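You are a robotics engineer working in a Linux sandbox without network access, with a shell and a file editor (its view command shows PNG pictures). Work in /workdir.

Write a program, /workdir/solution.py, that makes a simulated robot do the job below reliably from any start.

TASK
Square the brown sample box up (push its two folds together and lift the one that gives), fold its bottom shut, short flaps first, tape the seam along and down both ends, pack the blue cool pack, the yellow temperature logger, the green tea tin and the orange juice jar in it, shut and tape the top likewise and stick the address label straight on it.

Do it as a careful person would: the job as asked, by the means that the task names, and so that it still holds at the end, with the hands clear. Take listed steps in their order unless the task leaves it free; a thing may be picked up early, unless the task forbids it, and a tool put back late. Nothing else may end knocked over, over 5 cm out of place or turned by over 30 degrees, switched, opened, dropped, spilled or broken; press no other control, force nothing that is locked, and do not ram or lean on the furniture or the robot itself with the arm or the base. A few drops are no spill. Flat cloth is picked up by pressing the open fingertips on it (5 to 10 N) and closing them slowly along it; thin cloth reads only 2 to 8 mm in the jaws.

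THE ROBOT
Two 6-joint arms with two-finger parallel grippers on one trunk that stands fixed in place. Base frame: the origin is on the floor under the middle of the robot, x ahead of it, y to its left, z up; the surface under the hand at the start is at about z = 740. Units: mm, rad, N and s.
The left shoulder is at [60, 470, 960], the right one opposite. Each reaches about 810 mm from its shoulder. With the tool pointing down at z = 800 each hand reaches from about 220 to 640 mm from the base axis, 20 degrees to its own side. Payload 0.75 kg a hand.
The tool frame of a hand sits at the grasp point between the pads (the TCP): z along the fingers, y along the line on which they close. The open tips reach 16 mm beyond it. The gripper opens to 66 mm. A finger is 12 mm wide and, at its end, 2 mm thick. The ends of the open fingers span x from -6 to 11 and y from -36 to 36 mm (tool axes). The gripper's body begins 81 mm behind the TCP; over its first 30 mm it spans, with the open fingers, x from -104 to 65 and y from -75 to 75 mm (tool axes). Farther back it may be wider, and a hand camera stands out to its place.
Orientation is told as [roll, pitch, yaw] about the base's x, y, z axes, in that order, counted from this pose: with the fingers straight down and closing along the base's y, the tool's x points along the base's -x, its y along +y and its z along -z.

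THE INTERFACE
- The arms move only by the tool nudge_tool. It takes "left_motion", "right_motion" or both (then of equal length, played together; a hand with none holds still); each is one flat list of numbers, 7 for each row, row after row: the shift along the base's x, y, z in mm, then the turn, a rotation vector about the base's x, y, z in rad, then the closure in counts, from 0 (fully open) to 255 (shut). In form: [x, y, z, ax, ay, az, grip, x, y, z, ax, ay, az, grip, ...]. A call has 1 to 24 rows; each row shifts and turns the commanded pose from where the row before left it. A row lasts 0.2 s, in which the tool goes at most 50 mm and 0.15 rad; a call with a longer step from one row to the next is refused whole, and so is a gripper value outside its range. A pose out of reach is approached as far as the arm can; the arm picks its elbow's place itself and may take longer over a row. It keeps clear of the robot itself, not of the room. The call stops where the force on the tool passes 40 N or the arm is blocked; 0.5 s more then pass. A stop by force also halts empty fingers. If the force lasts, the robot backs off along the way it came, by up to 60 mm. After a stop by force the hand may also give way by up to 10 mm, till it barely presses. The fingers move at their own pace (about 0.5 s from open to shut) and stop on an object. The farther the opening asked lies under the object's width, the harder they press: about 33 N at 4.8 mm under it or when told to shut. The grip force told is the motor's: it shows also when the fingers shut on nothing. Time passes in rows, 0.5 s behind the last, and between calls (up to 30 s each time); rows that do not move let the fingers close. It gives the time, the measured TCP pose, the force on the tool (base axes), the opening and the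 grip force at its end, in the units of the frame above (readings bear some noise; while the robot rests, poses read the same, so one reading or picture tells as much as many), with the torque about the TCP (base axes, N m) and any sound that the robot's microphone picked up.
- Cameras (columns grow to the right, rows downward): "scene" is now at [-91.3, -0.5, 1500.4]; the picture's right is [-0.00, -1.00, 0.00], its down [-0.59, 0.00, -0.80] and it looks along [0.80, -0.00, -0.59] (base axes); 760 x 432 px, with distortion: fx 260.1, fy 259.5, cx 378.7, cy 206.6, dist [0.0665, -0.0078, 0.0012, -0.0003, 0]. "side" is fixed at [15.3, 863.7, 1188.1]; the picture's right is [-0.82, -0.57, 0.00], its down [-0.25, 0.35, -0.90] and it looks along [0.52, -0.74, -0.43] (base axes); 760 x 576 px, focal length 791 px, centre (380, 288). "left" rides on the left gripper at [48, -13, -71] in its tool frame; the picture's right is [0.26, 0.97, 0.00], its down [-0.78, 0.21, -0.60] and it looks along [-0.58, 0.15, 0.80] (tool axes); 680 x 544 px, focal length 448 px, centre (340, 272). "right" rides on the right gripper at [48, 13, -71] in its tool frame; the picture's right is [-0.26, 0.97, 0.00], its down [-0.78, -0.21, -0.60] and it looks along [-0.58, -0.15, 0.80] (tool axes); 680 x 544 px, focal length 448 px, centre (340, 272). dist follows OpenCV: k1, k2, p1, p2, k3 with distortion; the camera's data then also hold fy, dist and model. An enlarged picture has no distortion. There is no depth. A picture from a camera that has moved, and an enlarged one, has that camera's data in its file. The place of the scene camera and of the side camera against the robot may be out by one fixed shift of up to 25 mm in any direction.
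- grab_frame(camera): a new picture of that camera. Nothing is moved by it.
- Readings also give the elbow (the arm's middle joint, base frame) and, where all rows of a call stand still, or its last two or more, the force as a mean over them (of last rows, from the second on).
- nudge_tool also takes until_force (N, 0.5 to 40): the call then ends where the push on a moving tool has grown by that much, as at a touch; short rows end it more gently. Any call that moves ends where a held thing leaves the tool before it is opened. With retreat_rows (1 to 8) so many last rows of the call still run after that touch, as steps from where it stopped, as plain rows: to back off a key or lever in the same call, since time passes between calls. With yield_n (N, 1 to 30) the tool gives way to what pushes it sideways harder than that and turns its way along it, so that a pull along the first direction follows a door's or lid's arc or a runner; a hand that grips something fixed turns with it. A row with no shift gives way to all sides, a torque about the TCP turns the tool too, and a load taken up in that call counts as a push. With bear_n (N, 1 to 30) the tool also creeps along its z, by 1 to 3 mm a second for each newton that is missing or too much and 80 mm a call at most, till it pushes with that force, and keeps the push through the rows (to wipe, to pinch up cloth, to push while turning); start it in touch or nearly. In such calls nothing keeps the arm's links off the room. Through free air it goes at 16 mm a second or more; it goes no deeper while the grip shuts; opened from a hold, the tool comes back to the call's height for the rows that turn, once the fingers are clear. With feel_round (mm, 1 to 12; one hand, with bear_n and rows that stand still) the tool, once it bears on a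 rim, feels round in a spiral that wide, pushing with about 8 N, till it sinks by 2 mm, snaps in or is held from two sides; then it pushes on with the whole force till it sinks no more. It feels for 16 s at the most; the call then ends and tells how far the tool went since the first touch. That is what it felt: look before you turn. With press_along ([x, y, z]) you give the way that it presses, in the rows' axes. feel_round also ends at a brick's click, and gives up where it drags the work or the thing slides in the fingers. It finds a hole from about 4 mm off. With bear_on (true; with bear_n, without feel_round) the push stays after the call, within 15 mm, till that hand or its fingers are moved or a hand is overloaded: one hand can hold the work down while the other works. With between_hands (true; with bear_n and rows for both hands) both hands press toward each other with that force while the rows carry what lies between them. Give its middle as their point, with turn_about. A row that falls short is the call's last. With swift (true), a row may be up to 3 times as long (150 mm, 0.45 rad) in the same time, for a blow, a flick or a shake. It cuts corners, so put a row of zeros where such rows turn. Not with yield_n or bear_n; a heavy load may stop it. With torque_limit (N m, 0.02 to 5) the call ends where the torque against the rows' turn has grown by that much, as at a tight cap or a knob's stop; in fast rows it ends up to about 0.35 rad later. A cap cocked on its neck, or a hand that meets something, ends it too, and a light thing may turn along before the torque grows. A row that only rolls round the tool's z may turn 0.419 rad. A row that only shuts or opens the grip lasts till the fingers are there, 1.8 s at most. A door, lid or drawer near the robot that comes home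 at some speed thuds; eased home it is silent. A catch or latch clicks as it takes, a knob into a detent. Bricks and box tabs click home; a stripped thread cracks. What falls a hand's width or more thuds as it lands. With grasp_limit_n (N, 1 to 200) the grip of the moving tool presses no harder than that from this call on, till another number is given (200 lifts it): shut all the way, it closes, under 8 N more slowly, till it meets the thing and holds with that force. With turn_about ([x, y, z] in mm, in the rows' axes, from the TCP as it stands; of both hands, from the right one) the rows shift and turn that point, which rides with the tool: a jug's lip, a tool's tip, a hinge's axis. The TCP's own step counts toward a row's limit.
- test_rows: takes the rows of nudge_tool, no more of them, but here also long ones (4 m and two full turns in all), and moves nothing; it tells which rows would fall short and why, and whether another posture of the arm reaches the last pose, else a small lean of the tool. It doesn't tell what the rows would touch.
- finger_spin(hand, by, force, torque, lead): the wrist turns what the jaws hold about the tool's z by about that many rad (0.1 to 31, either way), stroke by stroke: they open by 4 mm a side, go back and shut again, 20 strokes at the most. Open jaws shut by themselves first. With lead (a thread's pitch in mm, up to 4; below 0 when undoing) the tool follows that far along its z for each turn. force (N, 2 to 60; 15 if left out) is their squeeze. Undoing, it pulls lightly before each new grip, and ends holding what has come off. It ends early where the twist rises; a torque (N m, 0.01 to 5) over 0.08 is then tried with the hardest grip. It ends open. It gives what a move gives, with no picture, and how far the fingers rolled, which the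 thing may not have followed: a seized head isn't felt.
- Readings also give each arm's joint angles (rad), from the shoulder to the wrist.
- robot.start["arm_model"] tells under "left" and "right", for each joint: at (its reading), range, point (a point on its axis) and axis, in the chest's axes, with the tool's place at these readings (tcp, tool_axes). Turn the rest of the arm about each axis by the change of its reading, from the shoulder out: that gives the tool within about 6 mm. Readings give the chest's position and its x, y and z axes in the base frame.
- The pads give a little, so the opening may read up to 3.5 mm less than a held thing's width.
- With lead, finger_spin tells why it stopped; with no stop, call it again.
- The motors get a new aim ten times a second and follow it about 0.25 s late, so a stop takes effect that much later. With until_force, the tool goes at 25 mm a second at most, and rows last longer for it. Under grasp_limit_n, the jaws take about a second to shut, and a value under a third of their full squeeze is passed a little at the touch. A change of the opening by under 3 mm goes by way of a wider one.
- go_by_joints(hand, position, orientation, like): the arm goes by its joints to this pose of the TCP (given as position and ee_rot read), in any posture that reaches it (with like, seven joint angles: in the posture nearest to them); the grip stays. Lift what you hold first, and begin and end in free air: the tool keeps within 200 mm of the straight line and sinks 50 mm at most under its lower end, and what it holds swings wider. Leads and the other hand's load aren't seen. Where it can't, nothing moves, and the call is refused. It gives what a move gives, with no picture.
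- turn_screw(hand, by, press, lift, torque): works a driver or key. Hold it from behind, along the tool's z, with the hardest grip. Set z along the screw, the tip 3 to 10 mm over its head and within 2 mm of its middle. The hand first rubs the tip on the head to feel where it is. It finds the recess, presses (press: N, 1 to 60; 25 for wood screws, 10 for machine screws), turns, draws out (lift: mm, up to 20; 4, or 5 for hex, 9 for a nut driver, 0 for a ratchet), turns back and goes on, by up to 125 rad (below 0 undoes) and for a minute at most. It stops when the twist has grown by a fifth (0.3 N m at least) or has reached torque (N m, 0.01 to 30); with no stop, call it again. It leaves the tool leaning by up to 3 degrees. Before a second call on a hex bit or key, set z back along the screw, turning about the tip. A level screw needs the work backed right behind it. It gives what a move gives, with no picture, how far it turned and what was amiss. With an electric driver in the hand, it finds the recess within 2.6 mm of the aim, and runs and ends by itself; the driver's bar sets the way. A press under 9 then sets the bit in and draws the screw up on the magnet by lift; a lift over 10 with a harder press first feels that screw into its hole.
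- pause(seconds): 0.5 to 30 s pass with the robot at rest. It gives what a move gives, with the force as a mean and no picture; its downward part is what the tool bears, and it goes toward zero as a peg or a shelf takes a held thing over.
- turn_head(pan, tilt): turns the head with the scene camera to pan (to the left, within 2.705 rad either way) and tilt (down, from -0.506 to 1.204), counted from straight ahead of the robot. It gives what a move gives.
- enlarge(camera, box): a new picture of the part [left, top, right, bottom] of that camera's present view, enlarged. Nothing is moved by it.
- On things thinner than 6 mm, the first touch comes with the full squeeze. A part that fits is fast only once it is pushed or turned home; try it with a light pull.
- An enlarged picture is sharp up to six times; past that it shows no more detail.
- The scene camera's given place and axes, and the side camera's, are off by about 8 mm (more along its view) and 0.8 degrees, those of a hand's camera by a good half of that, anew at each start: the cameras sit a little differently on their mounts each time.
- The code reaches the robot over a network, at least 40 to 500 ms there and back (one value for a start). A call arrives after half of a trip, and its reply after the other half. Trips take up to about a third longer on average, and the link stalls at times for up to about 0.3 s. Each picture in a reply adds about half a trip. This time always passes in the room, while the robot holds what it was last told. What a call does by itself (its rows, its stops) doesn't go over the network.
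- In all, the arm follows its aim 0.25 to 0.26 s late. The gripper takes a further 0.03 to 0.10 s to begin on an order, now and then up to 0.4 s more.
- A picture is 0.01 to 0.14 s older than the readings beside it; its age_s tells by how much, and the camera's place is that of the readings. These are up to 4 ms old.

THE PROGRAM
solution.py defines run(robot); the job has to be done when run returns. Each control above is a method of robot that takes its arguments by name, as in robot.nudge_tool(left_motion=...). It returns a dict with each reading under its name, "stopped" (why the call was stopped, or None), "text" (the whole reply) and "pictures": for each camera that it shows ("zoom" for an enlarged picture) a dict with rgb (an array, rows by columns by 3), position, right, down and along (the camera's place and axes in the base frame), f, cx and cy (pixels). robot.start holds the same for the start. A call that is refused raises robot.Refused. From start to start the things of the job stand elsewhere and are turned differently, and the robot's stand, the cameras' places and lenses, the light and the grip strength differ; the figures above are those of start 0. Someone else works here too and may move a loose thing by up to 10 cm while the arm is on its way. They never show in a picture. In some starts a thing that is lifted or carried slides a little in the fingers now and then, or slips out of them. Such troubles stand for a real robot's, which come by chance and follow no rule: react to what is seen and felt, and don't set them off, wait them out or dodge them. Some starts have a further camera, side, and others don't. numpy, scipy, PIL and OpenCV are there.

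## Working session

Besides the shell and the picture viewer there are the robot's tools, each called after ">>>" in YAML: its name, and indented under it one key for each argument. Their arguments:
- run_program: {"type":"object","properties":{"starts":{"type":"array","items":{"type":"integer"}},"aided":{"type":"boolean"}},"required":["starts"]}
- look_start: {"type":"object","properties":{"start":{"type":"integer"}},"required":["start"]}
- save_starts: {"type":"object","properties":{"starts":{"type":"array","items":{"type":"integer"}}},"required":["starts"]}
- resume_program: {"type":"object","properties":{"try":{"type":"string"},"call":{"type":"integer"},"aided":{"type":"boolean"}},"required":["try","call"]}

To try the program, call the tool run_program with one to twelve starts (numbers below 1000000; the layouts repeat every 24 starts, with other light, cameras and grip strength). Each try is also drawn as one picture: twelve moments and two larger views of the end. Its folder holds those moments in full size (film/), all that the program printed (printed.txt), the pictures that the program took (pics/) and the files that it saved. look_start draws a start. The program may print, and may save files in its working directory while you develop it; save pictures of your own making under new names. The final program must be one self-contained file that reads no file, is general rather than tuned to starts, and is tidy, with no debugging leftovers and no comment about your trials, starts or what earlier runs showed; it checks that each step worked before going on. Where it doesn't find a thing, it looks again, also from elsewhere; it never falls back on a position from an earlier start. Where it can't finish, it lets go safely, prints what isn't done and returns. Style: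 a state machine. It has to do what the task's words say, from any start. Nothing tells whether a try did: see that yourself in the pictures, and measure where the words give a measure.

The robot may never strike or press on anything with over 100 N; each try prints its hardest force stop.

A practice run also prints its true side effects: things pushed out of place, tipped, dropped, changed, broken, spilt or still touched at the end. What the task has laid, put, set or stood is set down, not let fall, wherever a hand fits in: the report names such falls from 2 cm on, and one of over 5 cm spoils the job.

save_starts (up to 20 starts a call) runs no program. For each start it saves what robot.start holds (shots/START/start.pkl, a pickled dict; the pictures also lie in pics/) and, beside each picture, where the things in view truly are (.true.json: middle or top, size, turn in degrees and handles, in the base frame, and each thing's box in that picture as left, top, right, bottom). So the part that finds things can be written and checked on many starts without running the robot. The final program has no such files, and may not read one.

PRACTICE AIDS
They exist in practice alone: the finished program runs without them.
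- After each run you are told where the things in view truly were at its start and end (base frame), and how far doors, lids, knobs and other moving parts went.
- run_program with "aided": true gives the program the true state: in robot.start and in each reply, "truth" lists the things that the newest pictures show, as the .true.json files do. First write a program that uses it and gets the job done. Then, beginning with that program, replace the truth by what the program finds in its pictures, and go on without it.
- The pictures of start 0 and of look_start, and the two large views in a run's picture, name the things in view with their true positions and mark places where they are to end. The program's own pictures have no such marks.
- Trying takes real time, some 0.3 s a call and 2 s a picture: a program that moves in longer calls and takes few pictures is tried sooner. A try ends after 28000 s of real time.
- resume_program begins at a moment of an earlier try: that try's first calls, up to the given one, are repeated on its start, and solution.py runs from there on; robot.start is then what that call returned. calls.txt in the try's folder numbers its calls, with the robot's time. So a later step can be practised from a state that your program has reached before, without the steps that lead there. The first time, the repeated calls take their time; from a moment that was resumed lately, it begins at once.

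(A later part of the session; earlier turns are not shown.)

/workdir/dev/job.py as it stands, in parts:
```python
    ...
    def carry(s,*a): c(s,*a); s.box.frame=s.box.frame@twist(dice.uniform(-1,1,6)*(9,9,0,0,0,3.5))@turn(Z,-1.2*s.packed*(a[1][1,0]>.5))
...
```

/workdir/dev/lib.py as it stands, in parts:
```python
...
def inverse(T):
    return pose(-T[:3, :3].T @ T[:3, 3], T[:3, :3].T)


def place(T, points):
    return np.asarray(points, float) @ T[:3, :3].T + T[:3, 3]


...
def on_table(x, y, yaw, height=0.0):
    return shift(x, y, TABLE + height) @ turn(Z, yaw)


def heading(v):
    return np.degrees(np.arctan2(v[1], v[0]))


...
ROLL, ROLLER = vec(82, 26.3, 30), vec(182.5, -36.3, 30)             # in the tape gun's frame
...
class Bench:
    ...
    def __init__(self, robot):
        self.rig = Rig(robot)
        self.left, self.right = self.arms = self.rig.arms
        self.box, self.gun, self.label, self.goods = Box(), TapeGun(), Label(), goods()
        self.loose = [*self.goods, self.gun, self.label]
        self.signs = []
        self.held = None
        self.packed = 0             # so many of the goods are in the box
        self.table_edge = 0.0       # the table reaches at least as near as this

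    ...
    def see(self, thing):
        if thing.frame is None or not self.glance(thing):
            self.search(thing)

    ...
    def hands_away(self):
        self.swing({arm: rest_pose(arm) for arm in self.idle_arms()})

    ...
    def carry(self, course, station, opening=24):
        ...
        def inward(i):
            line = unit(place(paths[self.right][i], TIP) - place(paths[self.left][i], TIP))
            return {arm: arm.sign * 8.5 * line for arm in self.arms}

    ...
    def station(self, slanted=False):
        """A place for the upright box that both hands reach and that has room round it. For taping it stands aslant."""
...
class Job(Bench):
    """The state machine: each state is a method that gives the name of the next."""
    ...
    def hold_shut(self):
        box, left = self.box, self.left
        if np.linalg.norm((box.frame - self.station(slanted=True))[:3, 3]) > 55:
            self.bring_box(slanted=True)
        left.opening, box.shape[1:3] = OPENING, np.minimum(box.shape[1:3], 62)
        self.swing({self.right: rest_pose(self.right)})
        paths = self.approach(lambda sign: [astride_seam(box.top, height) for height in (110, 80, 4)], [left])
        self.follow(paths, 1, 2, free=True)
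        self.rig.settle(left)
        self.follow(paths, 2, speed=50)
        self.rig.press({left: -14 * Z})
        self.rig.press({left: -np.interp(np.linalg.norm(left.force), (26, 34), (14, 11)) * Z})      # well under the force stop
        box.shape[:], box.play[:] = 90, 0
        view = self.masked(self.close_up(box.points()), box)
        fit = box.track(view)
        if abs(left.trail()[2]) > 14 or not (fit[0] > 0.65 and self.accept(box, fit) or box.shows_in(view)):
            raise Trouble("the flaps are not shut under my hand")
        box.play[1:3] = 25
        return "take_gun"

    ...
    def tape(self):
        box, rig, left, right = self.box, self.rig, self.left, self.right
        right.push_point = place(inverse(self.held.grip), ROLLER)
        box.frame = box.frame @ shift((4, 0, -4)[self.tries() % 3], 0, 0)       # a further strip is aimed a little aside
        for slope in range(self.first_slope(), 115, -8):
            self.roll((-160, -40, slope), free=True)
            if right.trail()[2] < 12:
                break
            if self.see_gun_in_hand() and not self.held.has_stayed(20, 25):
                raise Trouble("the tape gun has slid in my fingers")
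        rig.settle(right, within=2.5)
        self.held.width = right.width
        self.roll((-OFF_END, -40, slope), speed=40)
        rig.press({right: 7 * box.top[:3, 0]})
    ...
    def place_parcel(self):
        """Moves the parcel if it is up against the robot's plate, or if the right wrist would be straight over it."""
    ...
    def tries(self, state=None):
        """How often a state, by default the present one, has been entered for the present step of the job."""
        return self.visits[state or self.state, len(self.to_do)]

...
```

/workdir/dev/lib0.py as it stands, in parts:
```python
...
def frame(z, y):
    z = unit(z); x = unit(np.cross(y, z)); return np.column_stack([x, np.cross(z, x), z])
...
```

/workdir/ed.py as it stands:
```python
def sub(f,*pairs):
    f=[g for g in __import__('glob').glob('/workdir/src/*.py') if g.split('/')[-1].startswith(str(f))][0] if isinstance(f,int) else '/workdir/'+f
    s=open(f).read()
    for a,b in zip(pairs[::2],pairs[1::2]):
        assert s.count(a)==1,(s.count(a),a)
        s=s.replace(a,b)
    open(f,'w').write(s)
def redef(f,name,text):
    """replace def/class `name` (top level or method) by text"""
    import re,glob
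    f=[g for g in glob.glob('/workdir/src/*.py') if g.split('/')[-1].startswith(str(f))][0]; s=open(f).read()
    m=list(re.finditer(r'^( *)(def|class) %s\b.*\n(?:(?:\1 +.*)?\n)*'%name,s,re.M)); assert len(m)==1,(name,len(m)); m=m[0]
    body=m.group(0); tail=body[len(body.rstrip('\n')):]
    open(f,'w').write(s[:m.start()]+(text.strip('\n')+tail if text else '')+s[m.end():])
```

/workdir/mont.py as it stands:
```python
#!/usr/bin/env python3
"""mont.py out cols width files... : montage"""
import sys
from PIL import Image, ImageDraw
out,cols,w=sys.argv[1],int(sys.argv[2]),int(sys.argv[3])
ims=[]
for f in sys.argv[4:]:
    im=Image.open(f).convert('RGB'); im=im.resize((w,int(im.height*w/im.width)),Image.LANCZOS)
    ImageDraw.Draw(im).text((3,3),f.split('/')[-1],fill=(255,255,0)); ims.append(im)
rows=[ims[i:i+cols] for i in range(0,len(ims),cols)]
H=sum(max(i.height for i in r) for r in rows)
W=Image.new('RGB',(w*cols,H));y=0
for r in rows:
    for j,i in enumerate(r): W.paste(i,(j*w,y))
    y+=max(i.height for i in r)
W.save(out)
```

```bash
cd /workdir
grep "^==\|see box\|^  T\|^  !" runs/090_start699989/notes.txt | cut -c1-75 | head -20; ./lg 090_699989 562 590 | sed 's/ r\[[^]]*\]//g' | cut -c1-200
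```

```text
== place_parcel top call 560 t 1136 cpu 2
  561 see box q 0.78  [322.9 -94.3] 53.4 [90. 90. 90. 90. 90.] br[87.2 -2. 
  569 see box q 0.77  [322.9 -94.4] 53.6 [90. 90. 90. 90. 90.] br[87.2 -2.2
== place_parcel top call 586 t 1191 cpu 4
  587 see box q 0.81  [323.7 -67.5] 46.8 [90. 90. 90. 90. 90.] br[86.8 -1.8
  594 see box q 0.79  [323.3 -67.2] 46.9 [90. 90. 90. 90. 90.] br[86.8 -2.4
== place_parcel top call 611 t 1245 cpu 5
  612 see box q 0.81  [325.5 -66.5] 46.7 [90. 90. 90. 90. 90.] br[86.9 -1.8
  619 see box q 0.78  [325.5 -66.4] 46.8 [90. 90. 90. 90. 90.] br[86.9 -2. 
== place_parcel top call 636 t 1298 cpu 7
  637 see box q 0.81  [326.7 -65. ] 46.7 [90. 90. 90. 90. 90.] br[87.1 -2.7
== take_label top call 638 t 1300 cpu 7
== lay_label top call 647 t 1315 cpu 7
  652 see box q 0.91  [326.1 -65.6] 46.6 [90. 90. 90. 90. 90.] br[87.9 -2.6
== check_label top call 675 t 1375 cpu 8
  677 see box q 0.88  [326.9 -63.3] 47.3 [90. 90. 90. 90. 90.] br[86.5 -2.5
== finish top call 679 t 1382 cpu 9
563 1144 l tip [376.9  83.8 931.1] off [-0.5 -0.9 -0.9] F[ 0.6 -0.6  1.8] w24 q4 0.22 | r tip [ 293.7 -490.  1055.3] off [-2.3 -0.   1.3] F[ 3.  -0.1  0.5] w36 q4 1.60
565 1148 l tip [190.4   3.5 875.8] off [-1.1  0.2 -1.7] F[ 0.  -0.8  1.7] w24 q4 -0.29 | r tip [ 293.2 -490.1 1055.3] off [-2.8 -0.1  1.3] F[ 2.  -0.3  0.7] w36 q4 1.60
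566 1152 l tip [189.7   4.4 874.5] off [-1.9  1.1 -3. ] F[ 0.6 -1.3  1.6] w24 q4 -0.29 | r tip [ 615.7 -462.4 1006.3] off [-0.3  0.5 -3.2] F[-6.2 -0.8  0.6] w24 q4 0.23
568 1157 l tip [189.1   5.2 873.4] off [-2.4  1.9 -4.1] F[0.4 0.6 2.3] w24 q4 -0.30 | r tip [ 455.  -191.7  874. ] off [ 0.7  0.2 -0.5] F[-5.6 -1.2  1.1] w24 q4 -1.13
570 1159 l tip [206.4  -7.2 817. ] off [ 0.7  0.6 -0.5] F[-2.   5.   3.3] w24 q4 -0.32 | r tip [ 439.2 -181.3  813.7] off [-0.9 -0.3 -0.8] F[1.4 0.1 1.7] w24 q4 -1.08
571 1161 l tip [218.5 -20.  814.9] off [-4.9  1.  -2.6] F[-6.4  7.7  2.7] w24 q4 -0.33 | r tip [ 427.1 -170.4  816.1] off [ 4.7 -2.6  1.6] F[ 7.6 -1.9 -4. ] w24 q4 -1.05
572 1163 l tip [217.8 -22.1 816.6] off [-5.6 -1.2 -0.9] F[-13.2  14.1   2.8] w24 q4 -0.34 | r tip [ 427.4 -170.6  816.3] off [ 5.  -2.7  1.8] F[14.5 -6.7 -3.9] w24 q4 -1.04
573 1164 l tip [217.9 -22.4 816.7] off [-5.5 -1.5 -0.8] F[-14.   12.7   2.2] w24 q4 -0.34 | r tip [ 427.6 -170.7  816.3] off [ 5.2 -2.8  1.8] F[13.6 -7.  -3.5] w24 q4 -1.04
574 1165 l tip [233.9  -0.2 819.9] off [-3.9 -5.   2.4] F[-5.9  0.9 -4.2] w24 q4 -0.41 | r tip [ 437.7 -157.   814.3] off [ 7.5 -6.2 -0.2] F[  6.1 -11.1   2.7] w24 q4 -1.00
575 1166 l tip [249.7  26.  820.4] off [-2.6 -4.4  2.9] F[-4.3  1.3 -4.9] w24 q4 -0.50 | r tip [ 445.8 -140.2  814.3] off [ 8.1 -6.8 -0.2] F[  5.8 -11.5   2.7] w24 q4 -0.95
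576 1167 l tip [265.   51.8 820.1] off [-2.  -4.2  2.6] F[-4.8  2.  -4.3] w24 q4 -0.57 | r tip [ 453.4 -123.1  814.5] off [ 8.4 -7.2 -0. ] F[  5.  -11.8   4. ] w24 q4 -0.90
577 1168 l tip [265.7  53.2 820.3] off [-1.3 -2.7  3.8] F[-6.9  5.5  0.5] w24 q4 -0.58 | r tip [ 454.1 -121.4  813.9] off [ 9.2 -5.5  0.4] F[  4.8 -12.3   2.5] w24 q4 -0.90
578 1170 l tip [264.8  55.5 818.6] off [-2.2 -0.5  2.1] F[-1.4  0.5  0.2] w24 q4 -0.58 | r tip [ 453.6 -119.7  814.5] off [ 8.6 -3.8  1. ] F[ 1.8 -3.8  2.8] w24 q4 -0.90
579 1172 l tip [237.6  82.3 880.1] off [-0.6 -1.4  3.6] F[ 4.6 -6.  -2.9] w24 q4 -0.58 | r tip [ 475.6 -143.4  874.5] off [1.8 0.3 1. ] F[ 0.  -0.7 -4.5] w24 q4 -0.98
580 1175 l tip [436.3 154.3 983.7] off [0.9 0.1 2.6] F[ 0.7  0.4 -2.4] w24 q4 -0.22 | r tip [ 476.2 -143.2  875.7] off [2.4 0.5 2.2] F[ 0.   1.2 -4. ] w24 q4 -0.98
582 1182 l tip [ 295.6  489.9 1056.2] off [-0.4 -0.1  2.2] F[-0.9 -0.5 -4.6] w24 q4 1.61 | r tip [ 477.3 -143.1  878.4] off [3.6 0.6 4.9] F[ 1.6  0.8 -3. ] w24 q4 -0.98
583 1185 l tip [ 295.8  489.9 1057.4] off [-0.2 -0.1  3.4] F[ 1.3 -0.1 -3.3] w24 q4 1.61 | r tip [ 630.3 -330.  1035.9] off [1.7 0.9 1.7] F[ 6.2  1.3 -2.3] w24 q4 -0.22
585 1190 l tip [ 296.1  489.8 1058.7] off [ 0.1 -0.2  4.7] F[ 1.2 -1.2 -1.1] w24 q4 1.61 | r tip [ 295.2 -490.3 1055.5] off [-0.8 -0.3  1.5] F[ 4.9 -0.4  1.7] w24 q4 1.59
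586 1191 l tip [ 296.1  489.9 1058.9] off [ 0.1 -0.1  4.9] F[ 1.3  0.2 -1.3] w24 q4 1.61 | r tip [ 294.9 -490.4 1055.4] off [-1.1 -0.4  1.4] F[ 5.1 -0.3  1.4] w24 q4 1.59
588 1198 l tip [434.4 165.  947.2] off [-0.2 -0.9 -3.1] F[ 0.6 -0.6  2.6] w24 q4 0.23 | r tip [ 294.  -490.4 1054.9] off [-2.  -0.4  0.9] F[ 4.1  0.1 -0.2] w24 q4 1.60
590 1202 l tip [204.1  44.6 875.9] off [-0.3  0.1 -1.6] F[ 0.1 -1.2  2.1] w24 q4 -0.47 | r tip [ 293.6 -490.4 1054.9] off [-2.4 -0.4  0.9] F[3.1 0.4 0.6] w24 q4 1.60
```

```bash
cd /workdir && grep "^==\|see box\|^  T\|held tape" runs/091_start699989/notes.txt | cut -c1-95 | head -40; python3 mont.py /tmp/m1.png 1 800 $(ls runs/091_start699989/pics/*zoom.png | head -1)
```

```text
== tape top call 441 t 873 cpu 2
  T 451 tape I do not hear the tape come off the roll
== return_gun top call 467 t 937 cpu 3
  469 see box q 0.84  [344.7 -45.1] 60.5 [90.  48.1 46.7 90.  90. ] br[86.4 -1.3 -0.5] btf=46
== check_tape top call 471 t 941 cpu 4
  T 472 check_tape the seam is not taped
== hold_shut top call 477 t 948 cpu 4
  481 see box q 0.74  [347.4 -38.9] 58.4 [90.  50.4 42.9 90.  90. ] br[79.7  1.  -0.5] ba[-93.4
== take_gun top call 490 t 970 cpu 5
== check_gun top call 501 t 993 cpu 7
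  503 held tape gun q 1.00 [-2.3 -1.  -0.5 -0.   1.  -0. ] w 21.8 true off [-1.1  2.9 -0.6] [0.
== tape top call 504 t 1001 cpu 7
== return_gun top call 534 t 1071 cpu 7
  545 see box q 0.83  [335.4 -43.1] 63.7 [90.  83.2 82.6 90.  90. ] br[86.8 -2.7 -0.5] 
== check_tape top call 547 t 1102 cpu 9
  549 see box q 0.77  [335.8 -43.2] 63.7 [90. 90. 90. 90. 90.] br[86.6 -2.3 -0.5] 
== place_parcel top call 554 t 1112 cpu 9
  555 see box q 0.76  [335.9 -43.3] 63.7 [90. 90. 90. 90. 90.] br[86.7 -2.2 -0.5] 
  563 see box q 0.75  [335.7 -43.2] 63.9 [90. 90. 90. 90. 90.] br[86.7 -2.7 -0.5] ba[-87.7  -1.
== place_parcel top call 580 t 1168 cpu 11
  581 see box q 0.87  [358.3 -32.6] 47.0 [90. 90. 90. 90. 90.] br[87.1 -2.1 -0.5] 
== take_label top call 582 t 1170 cpu 11
== lay_label top call 591 t 1184 cpu 12
  596 see box q 0.93  [357.2 -33.2] 46.7 [90. 90. 90. 90. 90.] br[88.3 -2.1 -0.5] ba[-85.   -2.
== check_label top call 619 t 1244 cpu 13
  621 see box q 0.90  [357.4 -29.7] 47.1 [90. 90. 90. 90. 90.] br[87.1 -2.1 -0.5] 
== finish top call 623 t 1251 cpu 13
```

View /tmp/m1.png

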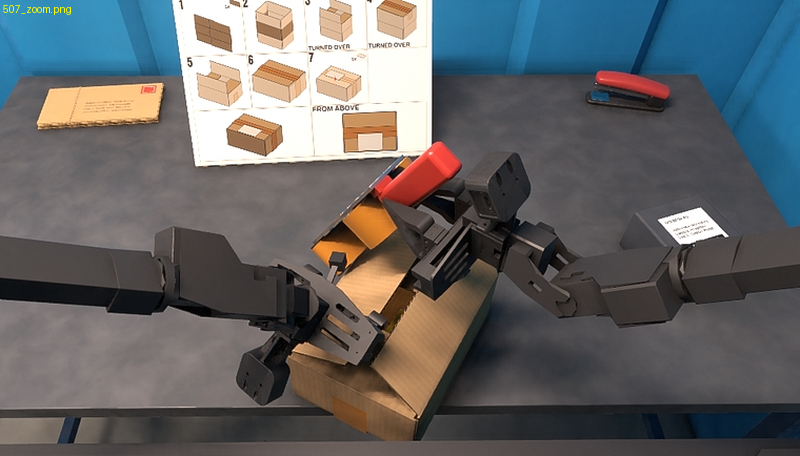

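```bash
cd /workdir && python3 - <<'E'
from ed import *
sub(60,'''        self.table_edge = 0.0 ''','''        self.squeeze = 8.5          # with this force the hands hold the box between them
        self.table_edge = 0.0 ''',
'arm.sign * 8.5 * line','arm.sign * self.squeeze * line',
'''        right.push_point = place(inverse(self.held.grip), ROLLER)
''','''        right.push_point = place(inverse(self.held.grip), ROLLER)
        if box.stage == "top":
            self.squeeze = 13       # from now on the fingertips meet smooth tape on the end walls
''',
'''        if np.linalg.norm((box.frame - self.station(slanted=True))[:3, 3]) > 55:''',
'''        if self.tries() % 2 == 0 and np.linalg.norm((box.frame - self.station(slanted=True))[:3, 3]) > 55:''')
E
cat > dev/x1.py <<'E'
_pp=Job.place_parcel
def place_parcel(job):
    if not getattr(job,'_shoved',False):
        job._shoved=True; job.see(job.box); f=job.box.frame
        job.carry(shifting,on_table(331,f[1,3]-30,min(heading(f[:,0]),56))); job.hands_away(); job.see(job.box)
        print('shove',f[:2,3],'->',job.box.frame[:2,3],'station',job.station(True)[:2,3])
    r=_pp(job)
    if r=='take_label': print('placed',job.box.frame[:2,3],'%.0f'%heading(job.box.frame[:,0]),'tries',job.tries())
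    return r
Job.place_parcel=place_parcel
E
./b dev/job.py && timeout 300 ./dry.py 19 | tail -2; ./b dev/job.py dev/x1.py
```

```text
ended in done top call 498 TQ r square_up l far 10.7; r tape b far 11.0; r tape b near 10.4; r tape t far 11.5; r tape t near 10.3;
dry ok 498 calls 923 s
```

>>> run_program:
  starts: [240005,240018,240003,240011,240014,240000,240022,240009]
  aided: true

```text
start 240005: the program ran to its end; ended at 1335 s after 725 calls; force stops 0; side effects: none; picture: runs/092_start240005/film.png
truly, at the start (base frame, mm): brown sample box middle [456.0, 127.0, 742.0], turned -107.0 degrees; blue cool pack middle [644.0, 384.0, 752.0], turned 5.0 degrees; brown sample box inside top [413.0, 140.0, 828.0], turned -107.0 degrees; yellow temperature logger middle [482.0, 451.0, 750.0], turned -67.0 degrees; green tea tin middle [386.0, 446.0, 760.0], turned 140.0 degrees; orange juice jar middle [402.0, 350.0, 770.0], turned -39.0 degrees; address label middle [485.0, -493.0, 815.0], turned -71.0 degrees; brown sample box back bottom flap middle [317.0, -9.0, 752.0], turned to 0.0 degrees (shut 90.0, open 0.0); brown sample box back wall middle [407.0, -36.0, 752.0], turned to 178.0 degrees (shut 90.0, open 0.0); brown sample box right bottom flap middle [311.0, -44.0, 745.0], turned to -0.0 degrees (shut 90.0, open 0.0); brown sample box back top flap middle [497.0, -63.0, 752.0], turned to 0.0 degrees (shut 90.0, open 0.0); brown sample box front bottom flap middle [366.0, 154.0, 742.0], turned to 0.0 degrees (shut 90.0, open 0.0); brown sample box left bottom flap middle [380.0, 186.0, 749.0], turned to 0.0 degrees (shut 90.0, open 0.0); brown sample box left wall middle [466.0, 161.0, 749.0], turned to 2.0 degrees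 (shut 90.0, open 0.0); brown sample box front top flap middle [546.0, 100.0, 742.0], turned to 0.0 degrees (shut 90.0, open 0.0); brown sample box left top flap middle [552.0, 135.0, 749.0], turned to 0.0 degrees (shut 90.0, open 0.0)
truly, at the end (base frame, mm): brown sample box middle [399.0, 57.0, 792.0], turned -33.0 degrees; blue cool pack middle [351.0, -21.0, 759.0], turned -33.0 degrees; brown sample box inside top [352.0, -16.0, 748.0], turned -33.0 degrees; yellow temperature logger middle [352.0, -25.0, 781.0], turned -36.0 degrees; green tea tin middle [383.0, 33.0, 763.0], turned -62.0 degrees; orange juice jar middle [316.0, -68.0, 774.0], turned -34.0 degrees; address label middle [325.0, -54.0, 845.0], turned -123.0 degrees; label feeder middle [509.0, -485.0, 777.0], turned -71.0 degrees
truly, parts that move: brown sample box back bottom flap turns from 90 (shut) to 0 (open) degrees: 0 at the start, 0 to 90.4 on the way, 90 at the end; brown sample box back wall turns from 90 (shut) to 0 (open) degrees: 178 at the start, 45 to 178 on the way, 90.1 at the end; brown sample box right bottom flap turns from 90 (shut) to 0 (open) degrees: -0 at the start, -0 to 158.4 on the way, 89.7 at the end; brown sample box back top flap turns from 90 (shut) to 0 (open) degrees: 0 at the start, -71.5 to 90.3 on the way, 90.3 at the end; brown sample box front bottom flap turns from 90 (shut) to 0 (open) degrees: 0 at the start, 0 to 90.4 on the way, 90 at the end; brown sample box left bottom flap turns from 90 (shut) to 0 (open) degrees: 0 at the start, 0 to 158.6 on the way, 89.7 at the end; brown sample box left wall turns from 90 (shut) to 0 (open) degrees: 2 at the start, 2 to 135 on the way, 89.9 at the end; brown sample box front top flap turns from 90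 (shut) to 0 (open) degrees: 0 at the start, -69.9 to 90.3 on the way, 90.2 at the end
208 Trouble in check_tape: the tape has gaps
287 Trouble in check_tape: the tape has gaps
shove [351.2 -17. ] -> [352.8 -18.9] station [356. -30.]
placed [352.8 -18.9] 57 tries 1
hang q 0.91 b 44 askew -2.3
label q 1.0 [-1.9 -1.5 -0.5]
The parcel is done.
ended in done top call 725
real 1667 cpu 47

start 240018: the program ran to its end; ended at 1024 s after 564 calls; force stops 0; side effects: none; picture: runs/092_start240018/film.png
truly, at the start (base frame, mm): blue cool pack middle [463.0, 279.0, 752.0], turned 38.0 degrees; brown sample box inside top [323.0, 46.0, 828.0], turned -59.0 degrees; yellow temperature logger middle [319.0, 331.0, 750.0], turned 52.0 degrees; green tea tin middle [432.0, 402.0, 760.0], turned -108.0 degrees; orange juice jar middle [596.0, 369.0, 770.0], turned 11.0 degrees; address label middle [366.0, -494.0, 815.0], turned -111.0 degrees; brown sample box front bottom flap middle [281.0, 20.0, 742.0], turned to 0.0 degrees (shut 90.0, open 0.0); brown sample box back bottom flap middle [369.0, -125.0, 752.0], turned to 0.0 degrees (shut 90.0, open 0.0); brown sample box back wall middle [450.0, -77.0, 752.0], turned to 178.0 degrees (shut 90.0, open 0.0); brown sample box left bottom flap middle [267.0, 52.0, 749.0], turned to 0.0 degrees (shut 90.0, open 0.0); brown sample box left wall middle [343.0, 99.0, 749.0], turned to 2.0 degrees (shut 90.0, open 0.0); brown sample box right bottom flap middle [391.0, -153.0, 745.0], turned to -0.0 degrees (shut 90.0, open 0.0); brown sample box front top flap middle [442.0, 117.0, 742.0], turned to 0.0 degrees (shut 90.0, open 0.0); brown sample box back top flap middle [530.0, -28.0, 752.0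], turned to 0.0 degrees (shut 90.0, open 0.0); brown sample box left top flap middle [420.0, 145.0, 749.0], turned to 0.0 degrees (shut 90.0, open 0.0); red tape gun middle [469.0, -336.0, 769.0], turned -1.0 degrees
truly, at the end (base frame, mm): brown sample box middle [399.0, 45.0, 792.0], turned -34.0 degrees; blue cool pack middle [350.0, -33.0, 759.0], turned -35.0 degrees; brown sample box inside top [350.0, -27.0, 748.0], turned -34.0 degrees; yellow temperature logger middle [347.0, -35.0, 781.0], turned 145.0 degrees; green tea tin middle [386.0, 19.0, 763.0], turned 49.0 degrees; orange juice jar middle [316.0, -80.0, 774.0], turned -124.0 degrees; address label middle [331.0, -66.0, 845.0], turned -124.0 degrees; label feeder middle [390.0, -503.0, 777.0], turned -111.0 degrees; red tape gun middle [471.0, -335.0, 769.0], turned 1.0 degrees
truly, parts that move: brown sample box front bottom flap turns from 90 (shut) to 0 (open) degrees: 0 at the start, 0 to 90.3 on the way, 90 at the end; brown sample box back bottom flap turns from 90 (shut) to 0 (open) degrees: 0 at the start, 0 to 90.3 on the way, 90 at the end; brown sample box back wall turns from 90 (shut) to 0 (open) degrees: 178 at the start, 45 to 178 on the way, 90.1 at the end; brown sample box left bottom flap turns from 90 (shut) to 0 (open) degrees: 0 at the start, 0 to 158.4 on the way, 89.7 at the end; brown sample box left wall turns from 90 (shut) to 0 (open) degrees: 2 at the start, 2 to 135 on the way, 89.9 at the end; brown sample box right bottom flap turns from 90 (shut) to 0 (open) degrees: -0 at the start, -0 to 158.7 on the way, 89.7 at the end; brown sample box front top flap turns from 90 (shut) to 0 (open) degrees: 0 at the start, -70.2 to 90.3 on the way, 90.2 at the end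; brown sample box back top flap turns from 90 (shut) to 0 (open) degrees: 0 at the start, -72.5 to 90.3 on the way, 90.3 at the end
shove [352.  -25.9] -> [353.4 -28. ] station [356. -40.]
placed [353.6 -28.1] 56 tries 1
hang q 0.88 b 75 askew -0.7
label q 1.0 [ 5.4  1.5 -0.2]
The parcel is done.
ended in done top call 564
real 1303 cpu 39

start 240003: the program ran to its end; ended at 1060 s after 557 calls; force stops 0; side effects: none; picture: runs/092_start240003/film.png
truly, at the start (base frame, mm): brown sample box middle [415.0, 170.0, 742.0], turned -90.0 degrees; blue cool pack middle [585.0, 454.0, 752.0], turned 176.0 degrees; brown sample box inside top [370.0, 170.0, 828.0], turned -90.0 degrees; yellow temperature logger middle [416.0, 466.0, 750.0], turned -163.0 degrees; green tea tin middle [301.0, 328.0, 760.0], turned 100.0 degrees; orange juice jar middle [407.0, 358.0, 770.0], turned 14.0 degrees; address label middle [410.0, -390.0, 815.0], turned -90.0 degrees; brown sample box back bottom flap middle [321.0, 0.0, 752.0], turned to 0.0 degrees (shut 90.0, open 0.0); brown sample box back wall middle [415.0, 0.0, 752.0], turned to 178.0 degrees (shut 90.0, open 0.0); brown sample box back top flap middle [509.0, 0.0, 752.0], turned to 0.0 degrees (shut 90.0, open 0.0); brown sample box front bottom flap middle [321.0, 170.0, 742.0], turned to 0.0 degrees (shut 90.0, open 0.0); brown sample box left bottom flap middle [325.0, 205.0, 749.0], turned to 0.0 degrees (shut 90.0, open 0.0); red tape gun middle [424.0, -233.0, 769.0], turned 5.0 degrees; brown sample box left wall middle [415.0, 205.0, 749.0], turned to 2.0 degrees (shut 90.0, open 0.0); brown sample box front top flap middle [509.0, 170.0, 742.0], turned to 0.0 degrees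 (shut 90.0, open 0.0); brown sample box left top flap middle [505.0, 205.0, 749.0], turned to 0.0 degrees (shut 90.0, open 0.0)
truly, at the end (base frame, mm): brown sample box middle [395.0, 78.0, 792.0], turned -35.0 degrees; blue cool pack middle [343.0, -2.0, 759.0], turned 145.0 degrees; brown sample box inside top [345.0, 6.0, 748.0], turned -35.0 degrees; yellow temperature logger middle [341.0, -3.0, 781.0], turned 143.0 degrees; green tea tin middle [379.0, 52.0, 763.0], turned -93.0 degrees; orange juice jar middle [308.0, -45.0, 774.0], turned 145.0 degrees; address label middle [321.0, -31.0, 845.0], turned -126.0 degrees; label feeder middle [437.0, -389.0, 777.0], turned -90.0 degrees; red tape gun middle [460.0, -229.0, 769.0], turned -1.0 degrees
truly, parts that move: brown sample box back bottom flap turns from 90 (shut) to 0 (open) degrees: 0 at the start, 0 to 90.3 on the way, 90 at the end; brown sample box back wall turns from 90 (shut) to 0 (open) degrees: 178 at the start, 45 to 178 on the way, 90.1 at the end; brown sample box back top flap turns from 90 (shut) to 0 (open) degrees: 0 at the start, -69.4 to 90.4 on the way, 90.3 at the end; brown sample box front bottom flap turns from 90 (shut) to 0 (open) degrees: 0 at the start, 0 to 90.4 on the way, 90 at the end; brown sample box left bottom flap turns from 90 (shut) to 0 (open) degrees: 0 at the start, 0 to 158.9 on the way, 89.7 at the end; brown sample box left wall turns from 90 (shut) to 0 (open) degrees: 2 at the start, 2 to 135 on the way, 89.9 at the end; brown sample box front top flap turns from 90 (shut) to 0 (open) degrees: 0 at the start, -71.9 to 90.4 on the way, 90.2 at the end; brown sample box left top flap turns from 90 (shut) to 0 (open) degrees: 0 at the start, 0 to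 159.3 on the way, 90 at the end
shove [387.6  26.4] -> [341.1   6.2] station [396.  20.]
placed [341.    6.3] 56 tries 1
hang q 0.84 b 45 askew -3.0
label q 1.0 [ 0.1  0.5 -1.9]
The parcel is done.
ended in done top call 557 TQ r square_up l far 10.4; r tape b near 10.3; r tape t far 11.4; r tape t near 10.4;
real 1317 cpu 39

start 240011: the program ran to its end; ended at 1139 s after 600 calls; force stops 0; side effects: none; picture: runs/092_start240011/film.png
truly, at the start (base frame, mm): brown sample box middle [515.0, 170.0, 742.0], turned -90.0 degrees; blue cool pack middle [514.0, 537.0, 752.0], turned 71.0 degrees; brown sample box inside top [470.0, 170.0, 828.0], turned -90.0 degrees; yellow temperature logger middle [685.0, 375.0, 750.0], turned 176.0 degrees; green tea tin middle [347.0, 464.0, 760.0], turned 50.0 degrees; orange juice jar middle [407.0, 548.0, 770.0], turned 35.0 degrees; address label middle [510.0, -390.0, 815.0], turned -90.0 degrees; brown sample box back bottom flap middle [421.0, 0.0, 752.0], turned to 0.0 degrees (shut 90.0, open 0.0); brown sample box right bottom flap middle [425.0, -35.0, 745.0], turned to -0.0 degrees (shut 90.0, open 0.0); brown sample box back wall middle [515.0, 0.0, 752.0], turned to 178.0 degrees (shut 90.0, open 0.0); brown sample box front bottom flap middle [421.0, 170.0, 742.0], turned to 0.0 degrees (shut 90.0, open 0.0); brown sample box left bottom flap middle [425.0, 205.0, 749.0], turned to 0.0 degrees (shut 90.0, open 0.0); brown sample box back top flap middle [609.0, 0.0, 752.0], turned to 0.0 degrees (shut 90.0, open 0.0); brown sample box left wall middle [515.0, 205.0, 749.0], turned to 2.0 degrees (shut 90.0, open 0.0); red tape gun middle [524.0, -233.0, 769.0], turned 5.0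 degrees; brown sample box front top flap middle [609.0, 170.0, 742.0], turned to 0.0 degrees (shut 90.0, open 0.0)
truly, at the end (base frame, mm): brown sample box middle [454.0, 48.0, 792.0], turned -45.0 degrees; blue cool pack middle [390.0, -19.0, 759.0], turned -46.0 degrees; brown sample box inside top [393.0, -13.0, 748.0], turned -45.0 degrees; yellow temperature logger middle [386.0, -20.0, 781.0], turned 133.0 degrees; green tea tin middle [435.0, 27.0, 763.0], turned 137.0 degrees; orange juice jar middle [349.0, -59.0, 774.0], turned -45.0 degrees; address label middle [362.0, -43.0, 845.0], turned -134.0 degrees; label feeder middle [536.0, -390.0, 777.0], turned -90.0 degrees
truly, parts that move: brown sample box back bottom flap turns from 90 (shut) to 0 (open) degrees: 0 at the start, 0 to 90.4 on the way, 90 at the end; brown sample box right bottom flap turns from 90 (shut) to 0 (open) degrees: -0 at the start, -0 to 159.2 on the way, 89.7 at the end; brown sample box back wall turns from 90 (shut) to 0 (open) degrees: 178 at the start, 45 to 178 on the way, 89.9 at the end; brown sample box front bottom flap turns from 90 (shut) to 0 (open) degrees: 0 at the start, 0 to 90.4 on the way, 90 at the end; brown sample box left bottom flap turns from 90 (shut) to 0 (open) degrees: 0 at the start, 0 to 159.4 on the way, 89.7 at the end; brown sample box back top flap turns from 90 (shut) to 0 (open) degrees: 0 at the start, -69.6 to 90.4 on the way, 90.3 at the end; brown sample box left wall turns from 90 (shut) to 0 (open) degrees: 2 at the start, 2 to 135 on the way, 90.1 at the end; brown sample box front top flap turns from 90 (shut) to 0 (open) degrees: 0 at the start, -70 to 90.4 on the way, 90.2 at the end
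shove [389.   -2.7] -> [338.4 -25.3] station [396. -10.]
placed [393.9 -19. ] 46 tries 2
hang q 0.83 b 45 askew -3.1
label q 1.0 [-1.8  1.9  0.7]
The parcel is done.
ended in done top call 600 TQ r tape t far 10.7;
real 1387 cpu 40

start 240014: the program ran to its end; ended at 1246 s after 610 calls; force stops 0; side effects: none; picture: runs/092_start240014/film.png
truly, at the start (base frame, mm): brown sample box middle [350.0, 217.0, 742.0], turned -58.0 degrees; blue cool pack middle [540.0, 480.0, 752.0], turned 76.0 degrees; brown sample box inside top [312.0, 194.0, 828.0], turned -58.0 degrees; yellow temperature logger middle [440.0, 443.0, 750.0], turned 107.0 degrees; green tea tin middle [314.0, 599.0, 760.0], turned -9.0 degrees; orange juice jar middle [339.0, 448.0, 770.0], turned 114.0 degrees; address label middle [345.0, -342.0, 815.0], turned -118.0 degrees; brown sample box back bottom flap middle [359.0, 23.0, 752.0], turned to 0.0 degrees (shut 90.0, open 0.0); brown sample box back wall middle [439.0, 72.0, 752.0], turned to 178.0 degrees (shut 90.0, open 0.0); brown sample box front bottom flap middle [270.0, 168.0, 742.0], turned to 0.0 degrees (shut 90.0, open 0.0); brown sample box back top flap middle [519.0, 122.0, 752.0], turned to 0.0 degrees (shut 90.0, open 0.0); red tape gun middle [476.0, -155.0, 769.0], turned 8.0 degrees; brown sample box right top flap middle [534.0, 90.0, 745.0], turned to -0.0 degrees (shut 90.0, open 0.0); brown sample box left bottom flap middle [255.0, 200.0, 749.0], turned to 0.0 degrees (shut 90.0, open 0.0); brown sample box left wall middle [332.0, 247.0, 749.0], turned to 2.0 degrees (shut 90.0, open 0.0); brown sample box front top flap middle [430.0, 266.0, 742.0], turned to 0.0 degrees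 (shut 90.0, open 0.0)
truly, at the end (base frame, mm): brown sample box middle [419.0, 111.0, 792.0], turned -44.0 degrees; blue cool pack middle [353.0, 43.0, 759.0], turned -44.0 degrees; brown sample box inside top [359.0, 48.0, 748.0], turned -44.0 degrees; yellow temperature logger middle [353.0, 42.0, 781.0], turned 136.0 degrees; green tea tin middle [399.0, 91.0, 763.0], turned 115.0 degrees; orange juice jar middle [316.0, 3.0, 774.0], turned -134.0 degrees; address label middle [327.0, 12.0, 845.0], turned -132.0 degrees; label feeder middle [368.0, -354.0, 777.0], turned -118.0 degrees
truly, parts that move: brown sample box back bottom flap turns from 90 (shut) to 0 (open) degrees: 0 at the start, 0 to 90.4 on the way, 90 at the end; brown sample box back wall turns from 90 (shut) to 0 (open) degrees: 178 at the start, 45 to 178 on the way, 90.1 at the end; brown sample box front bottom flap turns from 90 (shut) to 0 (open) degrees: 0 at the start, 0 to 90.4 on the way, 90 at the end; brown sample box back top flap turns from 90 (shut) to 0 (open) degrees: 0 at the start, -68.5 to 90.3 on the way, 90.3 at the end; brown sample box right top flap turns from 90 (shut) to 0 (open) degrees: -0 at the start, -0 to 158.5 on the way, 90 at the end; brown sample box left bottom flap turns from 90 (shut) to 0 (open) degrees: 0 at the start, 0 to 158.9 on the way, 89.7 at the end; brown sample box left wall turns from 90 (shut) to 0 (open) degrees: 2 at the start, 2 to 135 on the way, 89.9 at the end; brown sample box front top flap turns from 90 (shut) to 0 (open) degrees: 0 at the start, -69.5 to 90.3 on the way, 90.1 at the end
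78 Trouble in square_up: the box sprang back to 35 degrees
shove [348.4  50.4] -> [346.1  35.9] station [356.  50.]
placed [359.1  48.2] 47 tries 2
hang q 0.84 b 90 askew -2.5
label q 1.0 [ 0.1 -3.4  1.5]
The parcel is done.
ended in done top call 610 TQ r tape b far 10.5; r tape b near 11.0; r tape t far 11.2; r tape t near 11.0;
real 1542 cpu 44

start 240000: the program ran to its end; ended at 1254 s after 583 calls; force stops 0; side effects: none; picture: runs/092_start240000/film.png
truly, at the start (base frame, mm): brown sample box middle [488.0, 139.0, 742.0], turned -100.0 degrees; blue cool pack middle [582.0, 355.0, 752.0], turned 25.0 degrees; brown sample box inside top [445.0, 146.0, 828.0], turned -100.0 degrees; yellow temperature logger middle [519.0, 529.0, 750.0], turned -2.0 degrees; green tea tin middle [443.0, 345.0, 760.0], turned -58.0 degrees; orange juice jar middle [375.0, 511.0, 770.0], turned 165.0 degrees; address label middle [561.0, -421.0, 815.0], turned -66.0 degrees; brown sample box back bottom flap middle [367.0, -12.0, 752.0], turned to 0.0 degrees (shut 90.0, open 0.0); brown sample box right bottom flap middle [364.0, -48.0, 745.0], turned to -0.0 degrees (shut 90.0, open 0.0); brown sample box back wall middle [459.0, -29.0, 752.0], turned to 178.0 degrees (shut 90.0, open 0.0); brown sample box front bottom flap middle [396.0, 155.0, 742.0], turned to 0.0 degrees (shut 90.0, open 0.0); brown sample box left bottom flap middle [406.0, 189.0, 749.0], turned to 0.0 degrees (shut 90.0, open 0.0); brown sample box left wall middle [495.0, 173.0, 749.0], turned to 2.0 degrees (shut 90.0, open 0.0); brown sample box back top flap middle [551.0, -45.0, 752.0], turned to 0.0 degrees (shut 90.0, open 0.0); brown sample box left top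 flap middle [583.0, 158.0, 749.0], turned to 0.0 degrees (shut 90.0, open 0.0); brown sample box front top flap middle [581.0, 122.0, 742.0], turned to 0.0 degrees (shut 90.0, open 0.0)
truly, at the end (base frame, mm): brown sample box middle [454.0, 85.0, 792.0], turned -45.0 degrees; blue cool pack middle [392.0, 17.0, 759.0], turned -46.0 degrees; brown sample box inside top [392.0, 24.0, 748.0], turned -45.0 degrees; yellow temperature logger middle [386.0, 16.0, 781.0], turned -48.0 degrees; green tea tin middle [436.0, 62.0, 763.0], turned 94.0 degrees; orange juice jar middle [349.0, -21.0, 774.0], turned 134.0 degrees; address label middle [360.0, -7.0, 845.0], turned -134.0 degrees; label feeder middle [585.0, -410.0, 777.0], turned -66.0 degrees
truly, parts that move: brown sample box back bottom flap turns from 90 (shut) to 0 (open) degrees: 0 at the start, 0 to 90.3 on the way, 90 at the end; brown sample box right bottom flap turns from 90 (shut) to 0 (open) degrees: -0 at the start, -0 to 158.5 on the way, 89.7 at the end; brown sample box back wall turns from 90 (shut) to 0 (open) degrees: 178 at the start, 45 to 178 on the way, 90.4 at the end; brown sample box front bottom flap turns from 90 (shut) to 0 (open) degrees: 0 at the start, 0 to 90.3 on the way, 90 at the end; brown sample box left bottom flap turns from 90 (shut) to 0 (open) degrees: 0 at the start, 0 to 159 on the way, 89.7 at the end; brown sample box left wall turns from 90 (shut) to 0 (open) degrees: 2 at the start, 2 to 135 on the way, 89.6 at the end; brown sample box back top flap turns from 90 (shut) to 0 (open) degrees: 0 at the start, -72.4 to 90.4 on the way, 90.3 at the end; brown sample box left top flap turns from 90 (shut) to 0 (open) degrees: 0 at the start, 0 to 159.5 on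 the way, 90 at the end
shove [387.8  34.5] -> [338.4  11.5] station [396.  30.]
placed [393.9  21.9] 45 tries 2
hang q 0.87 b 60 askew 0.3
label q 1.0 [-1.4 -0.   1.2]
The parcel is done.
ended in done top call 583 TQ r square_up l far 10.5; r take_gun b far 11.3; r take_gun t far 11.3; r tape t far 11.5; r tape t near 10.6;
real 1527 cpu 39

start 240022: the program ran to its end; ended at 1541 s after 694 calls; force stops 0; side effects: none; picture: runs/092_start240022/film.png
truly, at the start (base frame, mm): brown sample box middle [351.0, 118.0, 742.0], turned -76.0 degrees; blue cool pack middle [614.0, 90.0, 752.0], turned -85.0 degrees; brown sample box inside top [308.0, 107.0, 828.0], turned -76.0 degrees; yellow temperature logger middle [424.0, 436.0, 750.0], turned 12.0 degrees; green tea tin middle [374.0, 322.0, 760.0], turned -105.0 degrees; orange juice jar middle [296.0, 336.0, 770.0], turned 8.0 degrees; address label middle [454.0, -512.0, 815.0], turned -70.0 degrees; brown sample box back wall middle [391.0, -47.0, 752.0], turned to 178.0 degrees (shut 90.0, open 0.0); brown sample box back bottom flap middle [300.0, -69.0, 752.0], turned to 0.0 degrees (shut 90.0, open 0.0); brown sample box back top flap middle [483.0, -25.0, 752.0], turned to 0.0 degrees (shut 90.0, open 0.0); brown sample box front bottom flap middle [260.0, 96.0, 742.0], turned to 0.0 degrees (shut 90.0, open 0.0); brown sample box left wall middle [343.0, 152.0, 749.0], turned to 2.0 degrees (shut 90.0, open 0.0); brown sample box left top flap middle [431.0, 173.0, 749.0], turned to 0.0 degrees (shut 90.0, open 0.0); brown sample box left bottom flap middle [256.0, 131.0, 749.0], turned to 0.0 degrees (shut 90.0, open 0.0); brown sample box front top flap middle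 [443.0, 140.0, 742.0], turned to 0.0 degrees (shut 90.0, open 0.0); red tape gun middle [472.0, -248.0, 769.0], turned 21.0 degrees
truly, at the end (base frame, mm): brown sample box middle [428.0, 43.0, 792.0], turned -43.0 degrees; blue cool pack middle [364.0, -26.0, 759.0], turned -43.0 degrees; brown sample box inside top [369.0, -21.0, 748.0], turned -43.0 degrees; yellow temperature logger middle [356.0, -29.0, 781.0], turned -47.0 degrees; green tea tin middle [408.0, 21.0, 763.0], turned 77.0 degrees; orange juice jar middle [326.0, -66.0, 774.0], turned 137.0 degrees; address label middle [337.0, -53.0, 845.0], turned -132.0 degrees; label feeder middle [479.0, -503.0, 777.0], turned -70.0 degrees; red tape gun middle [475.0, -248.0, 769.0], turned 21.0 degrees
truly, parts that move: brown sample box back wall turns from 90 (shut) to 0 (open) degrees: 178 at the start, 45 to 178 on the way, 89.3 at the end; brown sample box back bottom flap turns from 90 (shut) to 0 (open) degrees: 0 at the start, 0 to 90.3 on the way, 90 at the end; brown sample box back top flap turns from 90 (shut) to 0 (open) degrees: 0 at the start, -71.5 to 90.4 on the way, 90.3 at the end; brown sample box front bottom flap turns from 90 (shut) to 0 (open) degrees: 0 at the start, 0 to 90.3 on the way, 90 at the end; brown sample box left wall turns from 90 (shut) to 0 (open) degrees: 2 at the start, 2 to 135 on the way, 90.7 at the end; brown sample box left top flap turns from 90 (shut) to 0 (open) degrees: 0 at the start, 0 to 159 on the way, 90 at the end; brown sample box left bottom flap turns from 90 (shut) to 0 (open) degrees: 0 at the start, 0 to 158.9 on the way, 89.7 at the end; brown sample box front top flap turns from 90 (shut) to 0 (open) degrees: 0 at the start, -68.7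 to 90.3 on the way, 90.1 at the end
338 Trouble in pack: I did not get hold of the cool pack
348 Trouble in check_packed: the cool pack is not in the box
shove [347.1 -17.5] -> [350.  -26.3] station [356. -20.]
placed [360.5 -20.8] 47 tries 2
hang q 0.89 b 60 askew -0.4
label q 1.0 [-1.4 -0.5  0.2]
The parcel is done.
ended in done top call 694
real 1741 cpu 51

start 240009: the program ran to its end; ended at 1115 s after 555 calls; force stops 0; side effects: none; picture: runs/092_start240009/film.png
truly, at the start (base frame, mm): brown sample box middle [380.0, 17.0, 742.0], turned -94.0 degrees; blue cool pack middle [487.0, 307.0, 752.0], turned 177.0 degrees; brown sample box inside top [336.0, 20.0, 828.0], turned -94.0 degrees; yellow temperature logger middle [428.0, 439.0, 750.0], turned 36.0 degrees; green tea tin middle [298.0, 250.0, 760.0], turned 47.0 degrees; orange juice jar middle [451.0, 192.0, 770.0], turned 19.0 degrees; address label middle [454.0, -576.0, 815.0], turned -57.0 degrees; brown sample box back wall middle [368.0, -153.0, 752.0], turned to 178.0 degrees (shut 90.0, open 0.0); brown sample box back top flap middle [461.0, -160.0, 752.0], turned to 0.0 degrees (shut 90.0, open 0.0); brown sample box back bottom flap middle [274.0, -146.0, 752.0], turned to 0.0 degrees (shut 90.0, open 0.0); brown sample box front top flap middle [474.0, 10.0, 742.0], turned to 0.0 degrees (shut 90.0, open 0.0); brown sample box left wall middle [383.0, 52.0, 749.0], turned to 2.0 degrees (shut 90.0, open 0.0); brown sample box left top flap middle [472.0, 45.0, 749.0], turned to 0.0 degrees (shut 90.0, open 0.0); brown sample box front bottom flap middle [287.0, 24.0, 742.0], turned to 0.0 degrees (shut 90.0, open 0.0); brown sample box left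 bottom flap middle [293.0, 58.0, 749.0], turned to 0.0 degrees (shut 90.0, open 0.0); red tape gun middle [511.0, -348.0, 769.0], turned -11.0 degrees
truly, at the end (base frame, mm): brown sample box middle [403.0, 42.0, 792.0], turned -35.0 degrees; blue cool pack middle [350.0, -36.0, 759.0], turned 145.0 degrees; brown sample box inside top [354.0, -29.0, 748.0], turned -35.0 degrees; yellow temperature logger middle [348.0, -37.0, 781.0], turned 145.0 degrees; green tea tin middle [388.0, 18.0, 763.0], turned -121.0 degrees; orange juice jar middle [319.0, -82.0, 774.0], turned 55.0 degrees; address label middle [323.0, -64.0, 845.0], turned -124.0 degrees; label feeder middle [476.0, -561.0, 777.0], turned -57.0 degrees; red tape gun middle [513.0, -349.0, 769.0], turned -10.0 degrees
truly, parts that move: brown sample box back wall turns from 90 (shut) to 0 (open) degrees: 178 at the start, 45 to 178 on the way, 90.2 at the end; brown sample box back top flap turns from 90 (shut) to 0 (open) degrees: 0 at the start, -70.3 to 90.4 on the way, 90.3 at the end; brown sample box back bottom flap turns from 90 (shut) to 0 (open) degrees: 0 at the start, 0 to 90.3 on the way, 90 at the end; brown sample box front top flap turns from 90 (shut) to 0 (open) degrees: 0 at the start, -68.4 to 90.4 on the way, 90.2 at the end; brown sample box left wall turns from 90 (shut) to 0 (open) degrees: 2 at the start, 2 to 135 on the way, 89.8 at the end; brown sample box left top flap turns from 90 (shut) to 0 (open) degrees: 0 at the start, 0 to 158.8 on the way, 90 at the end; brown sample box front bottom flap turns from 90 (shut) to 0 (open) degrees: 0 at the start, 0 to 90.3 on the way, 90 at the end; brown sample box left bottom flap turns from 90 (shut) to 0 (open) degrees: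 0 at the start, 0 to 158.5 on the way, 89.7 at the end
shove [350.2 -31. ] -> [351.8 -33. ] station [356. -40.]
placed [351.7 -33. ] 55 tries 1
hang q 0.84 b 44 askew -0.8
label q 1.0 [-5.6 -0.7  0.6]
The parcel is done.
ended in done top call 555
real 1372 cpu 39
```

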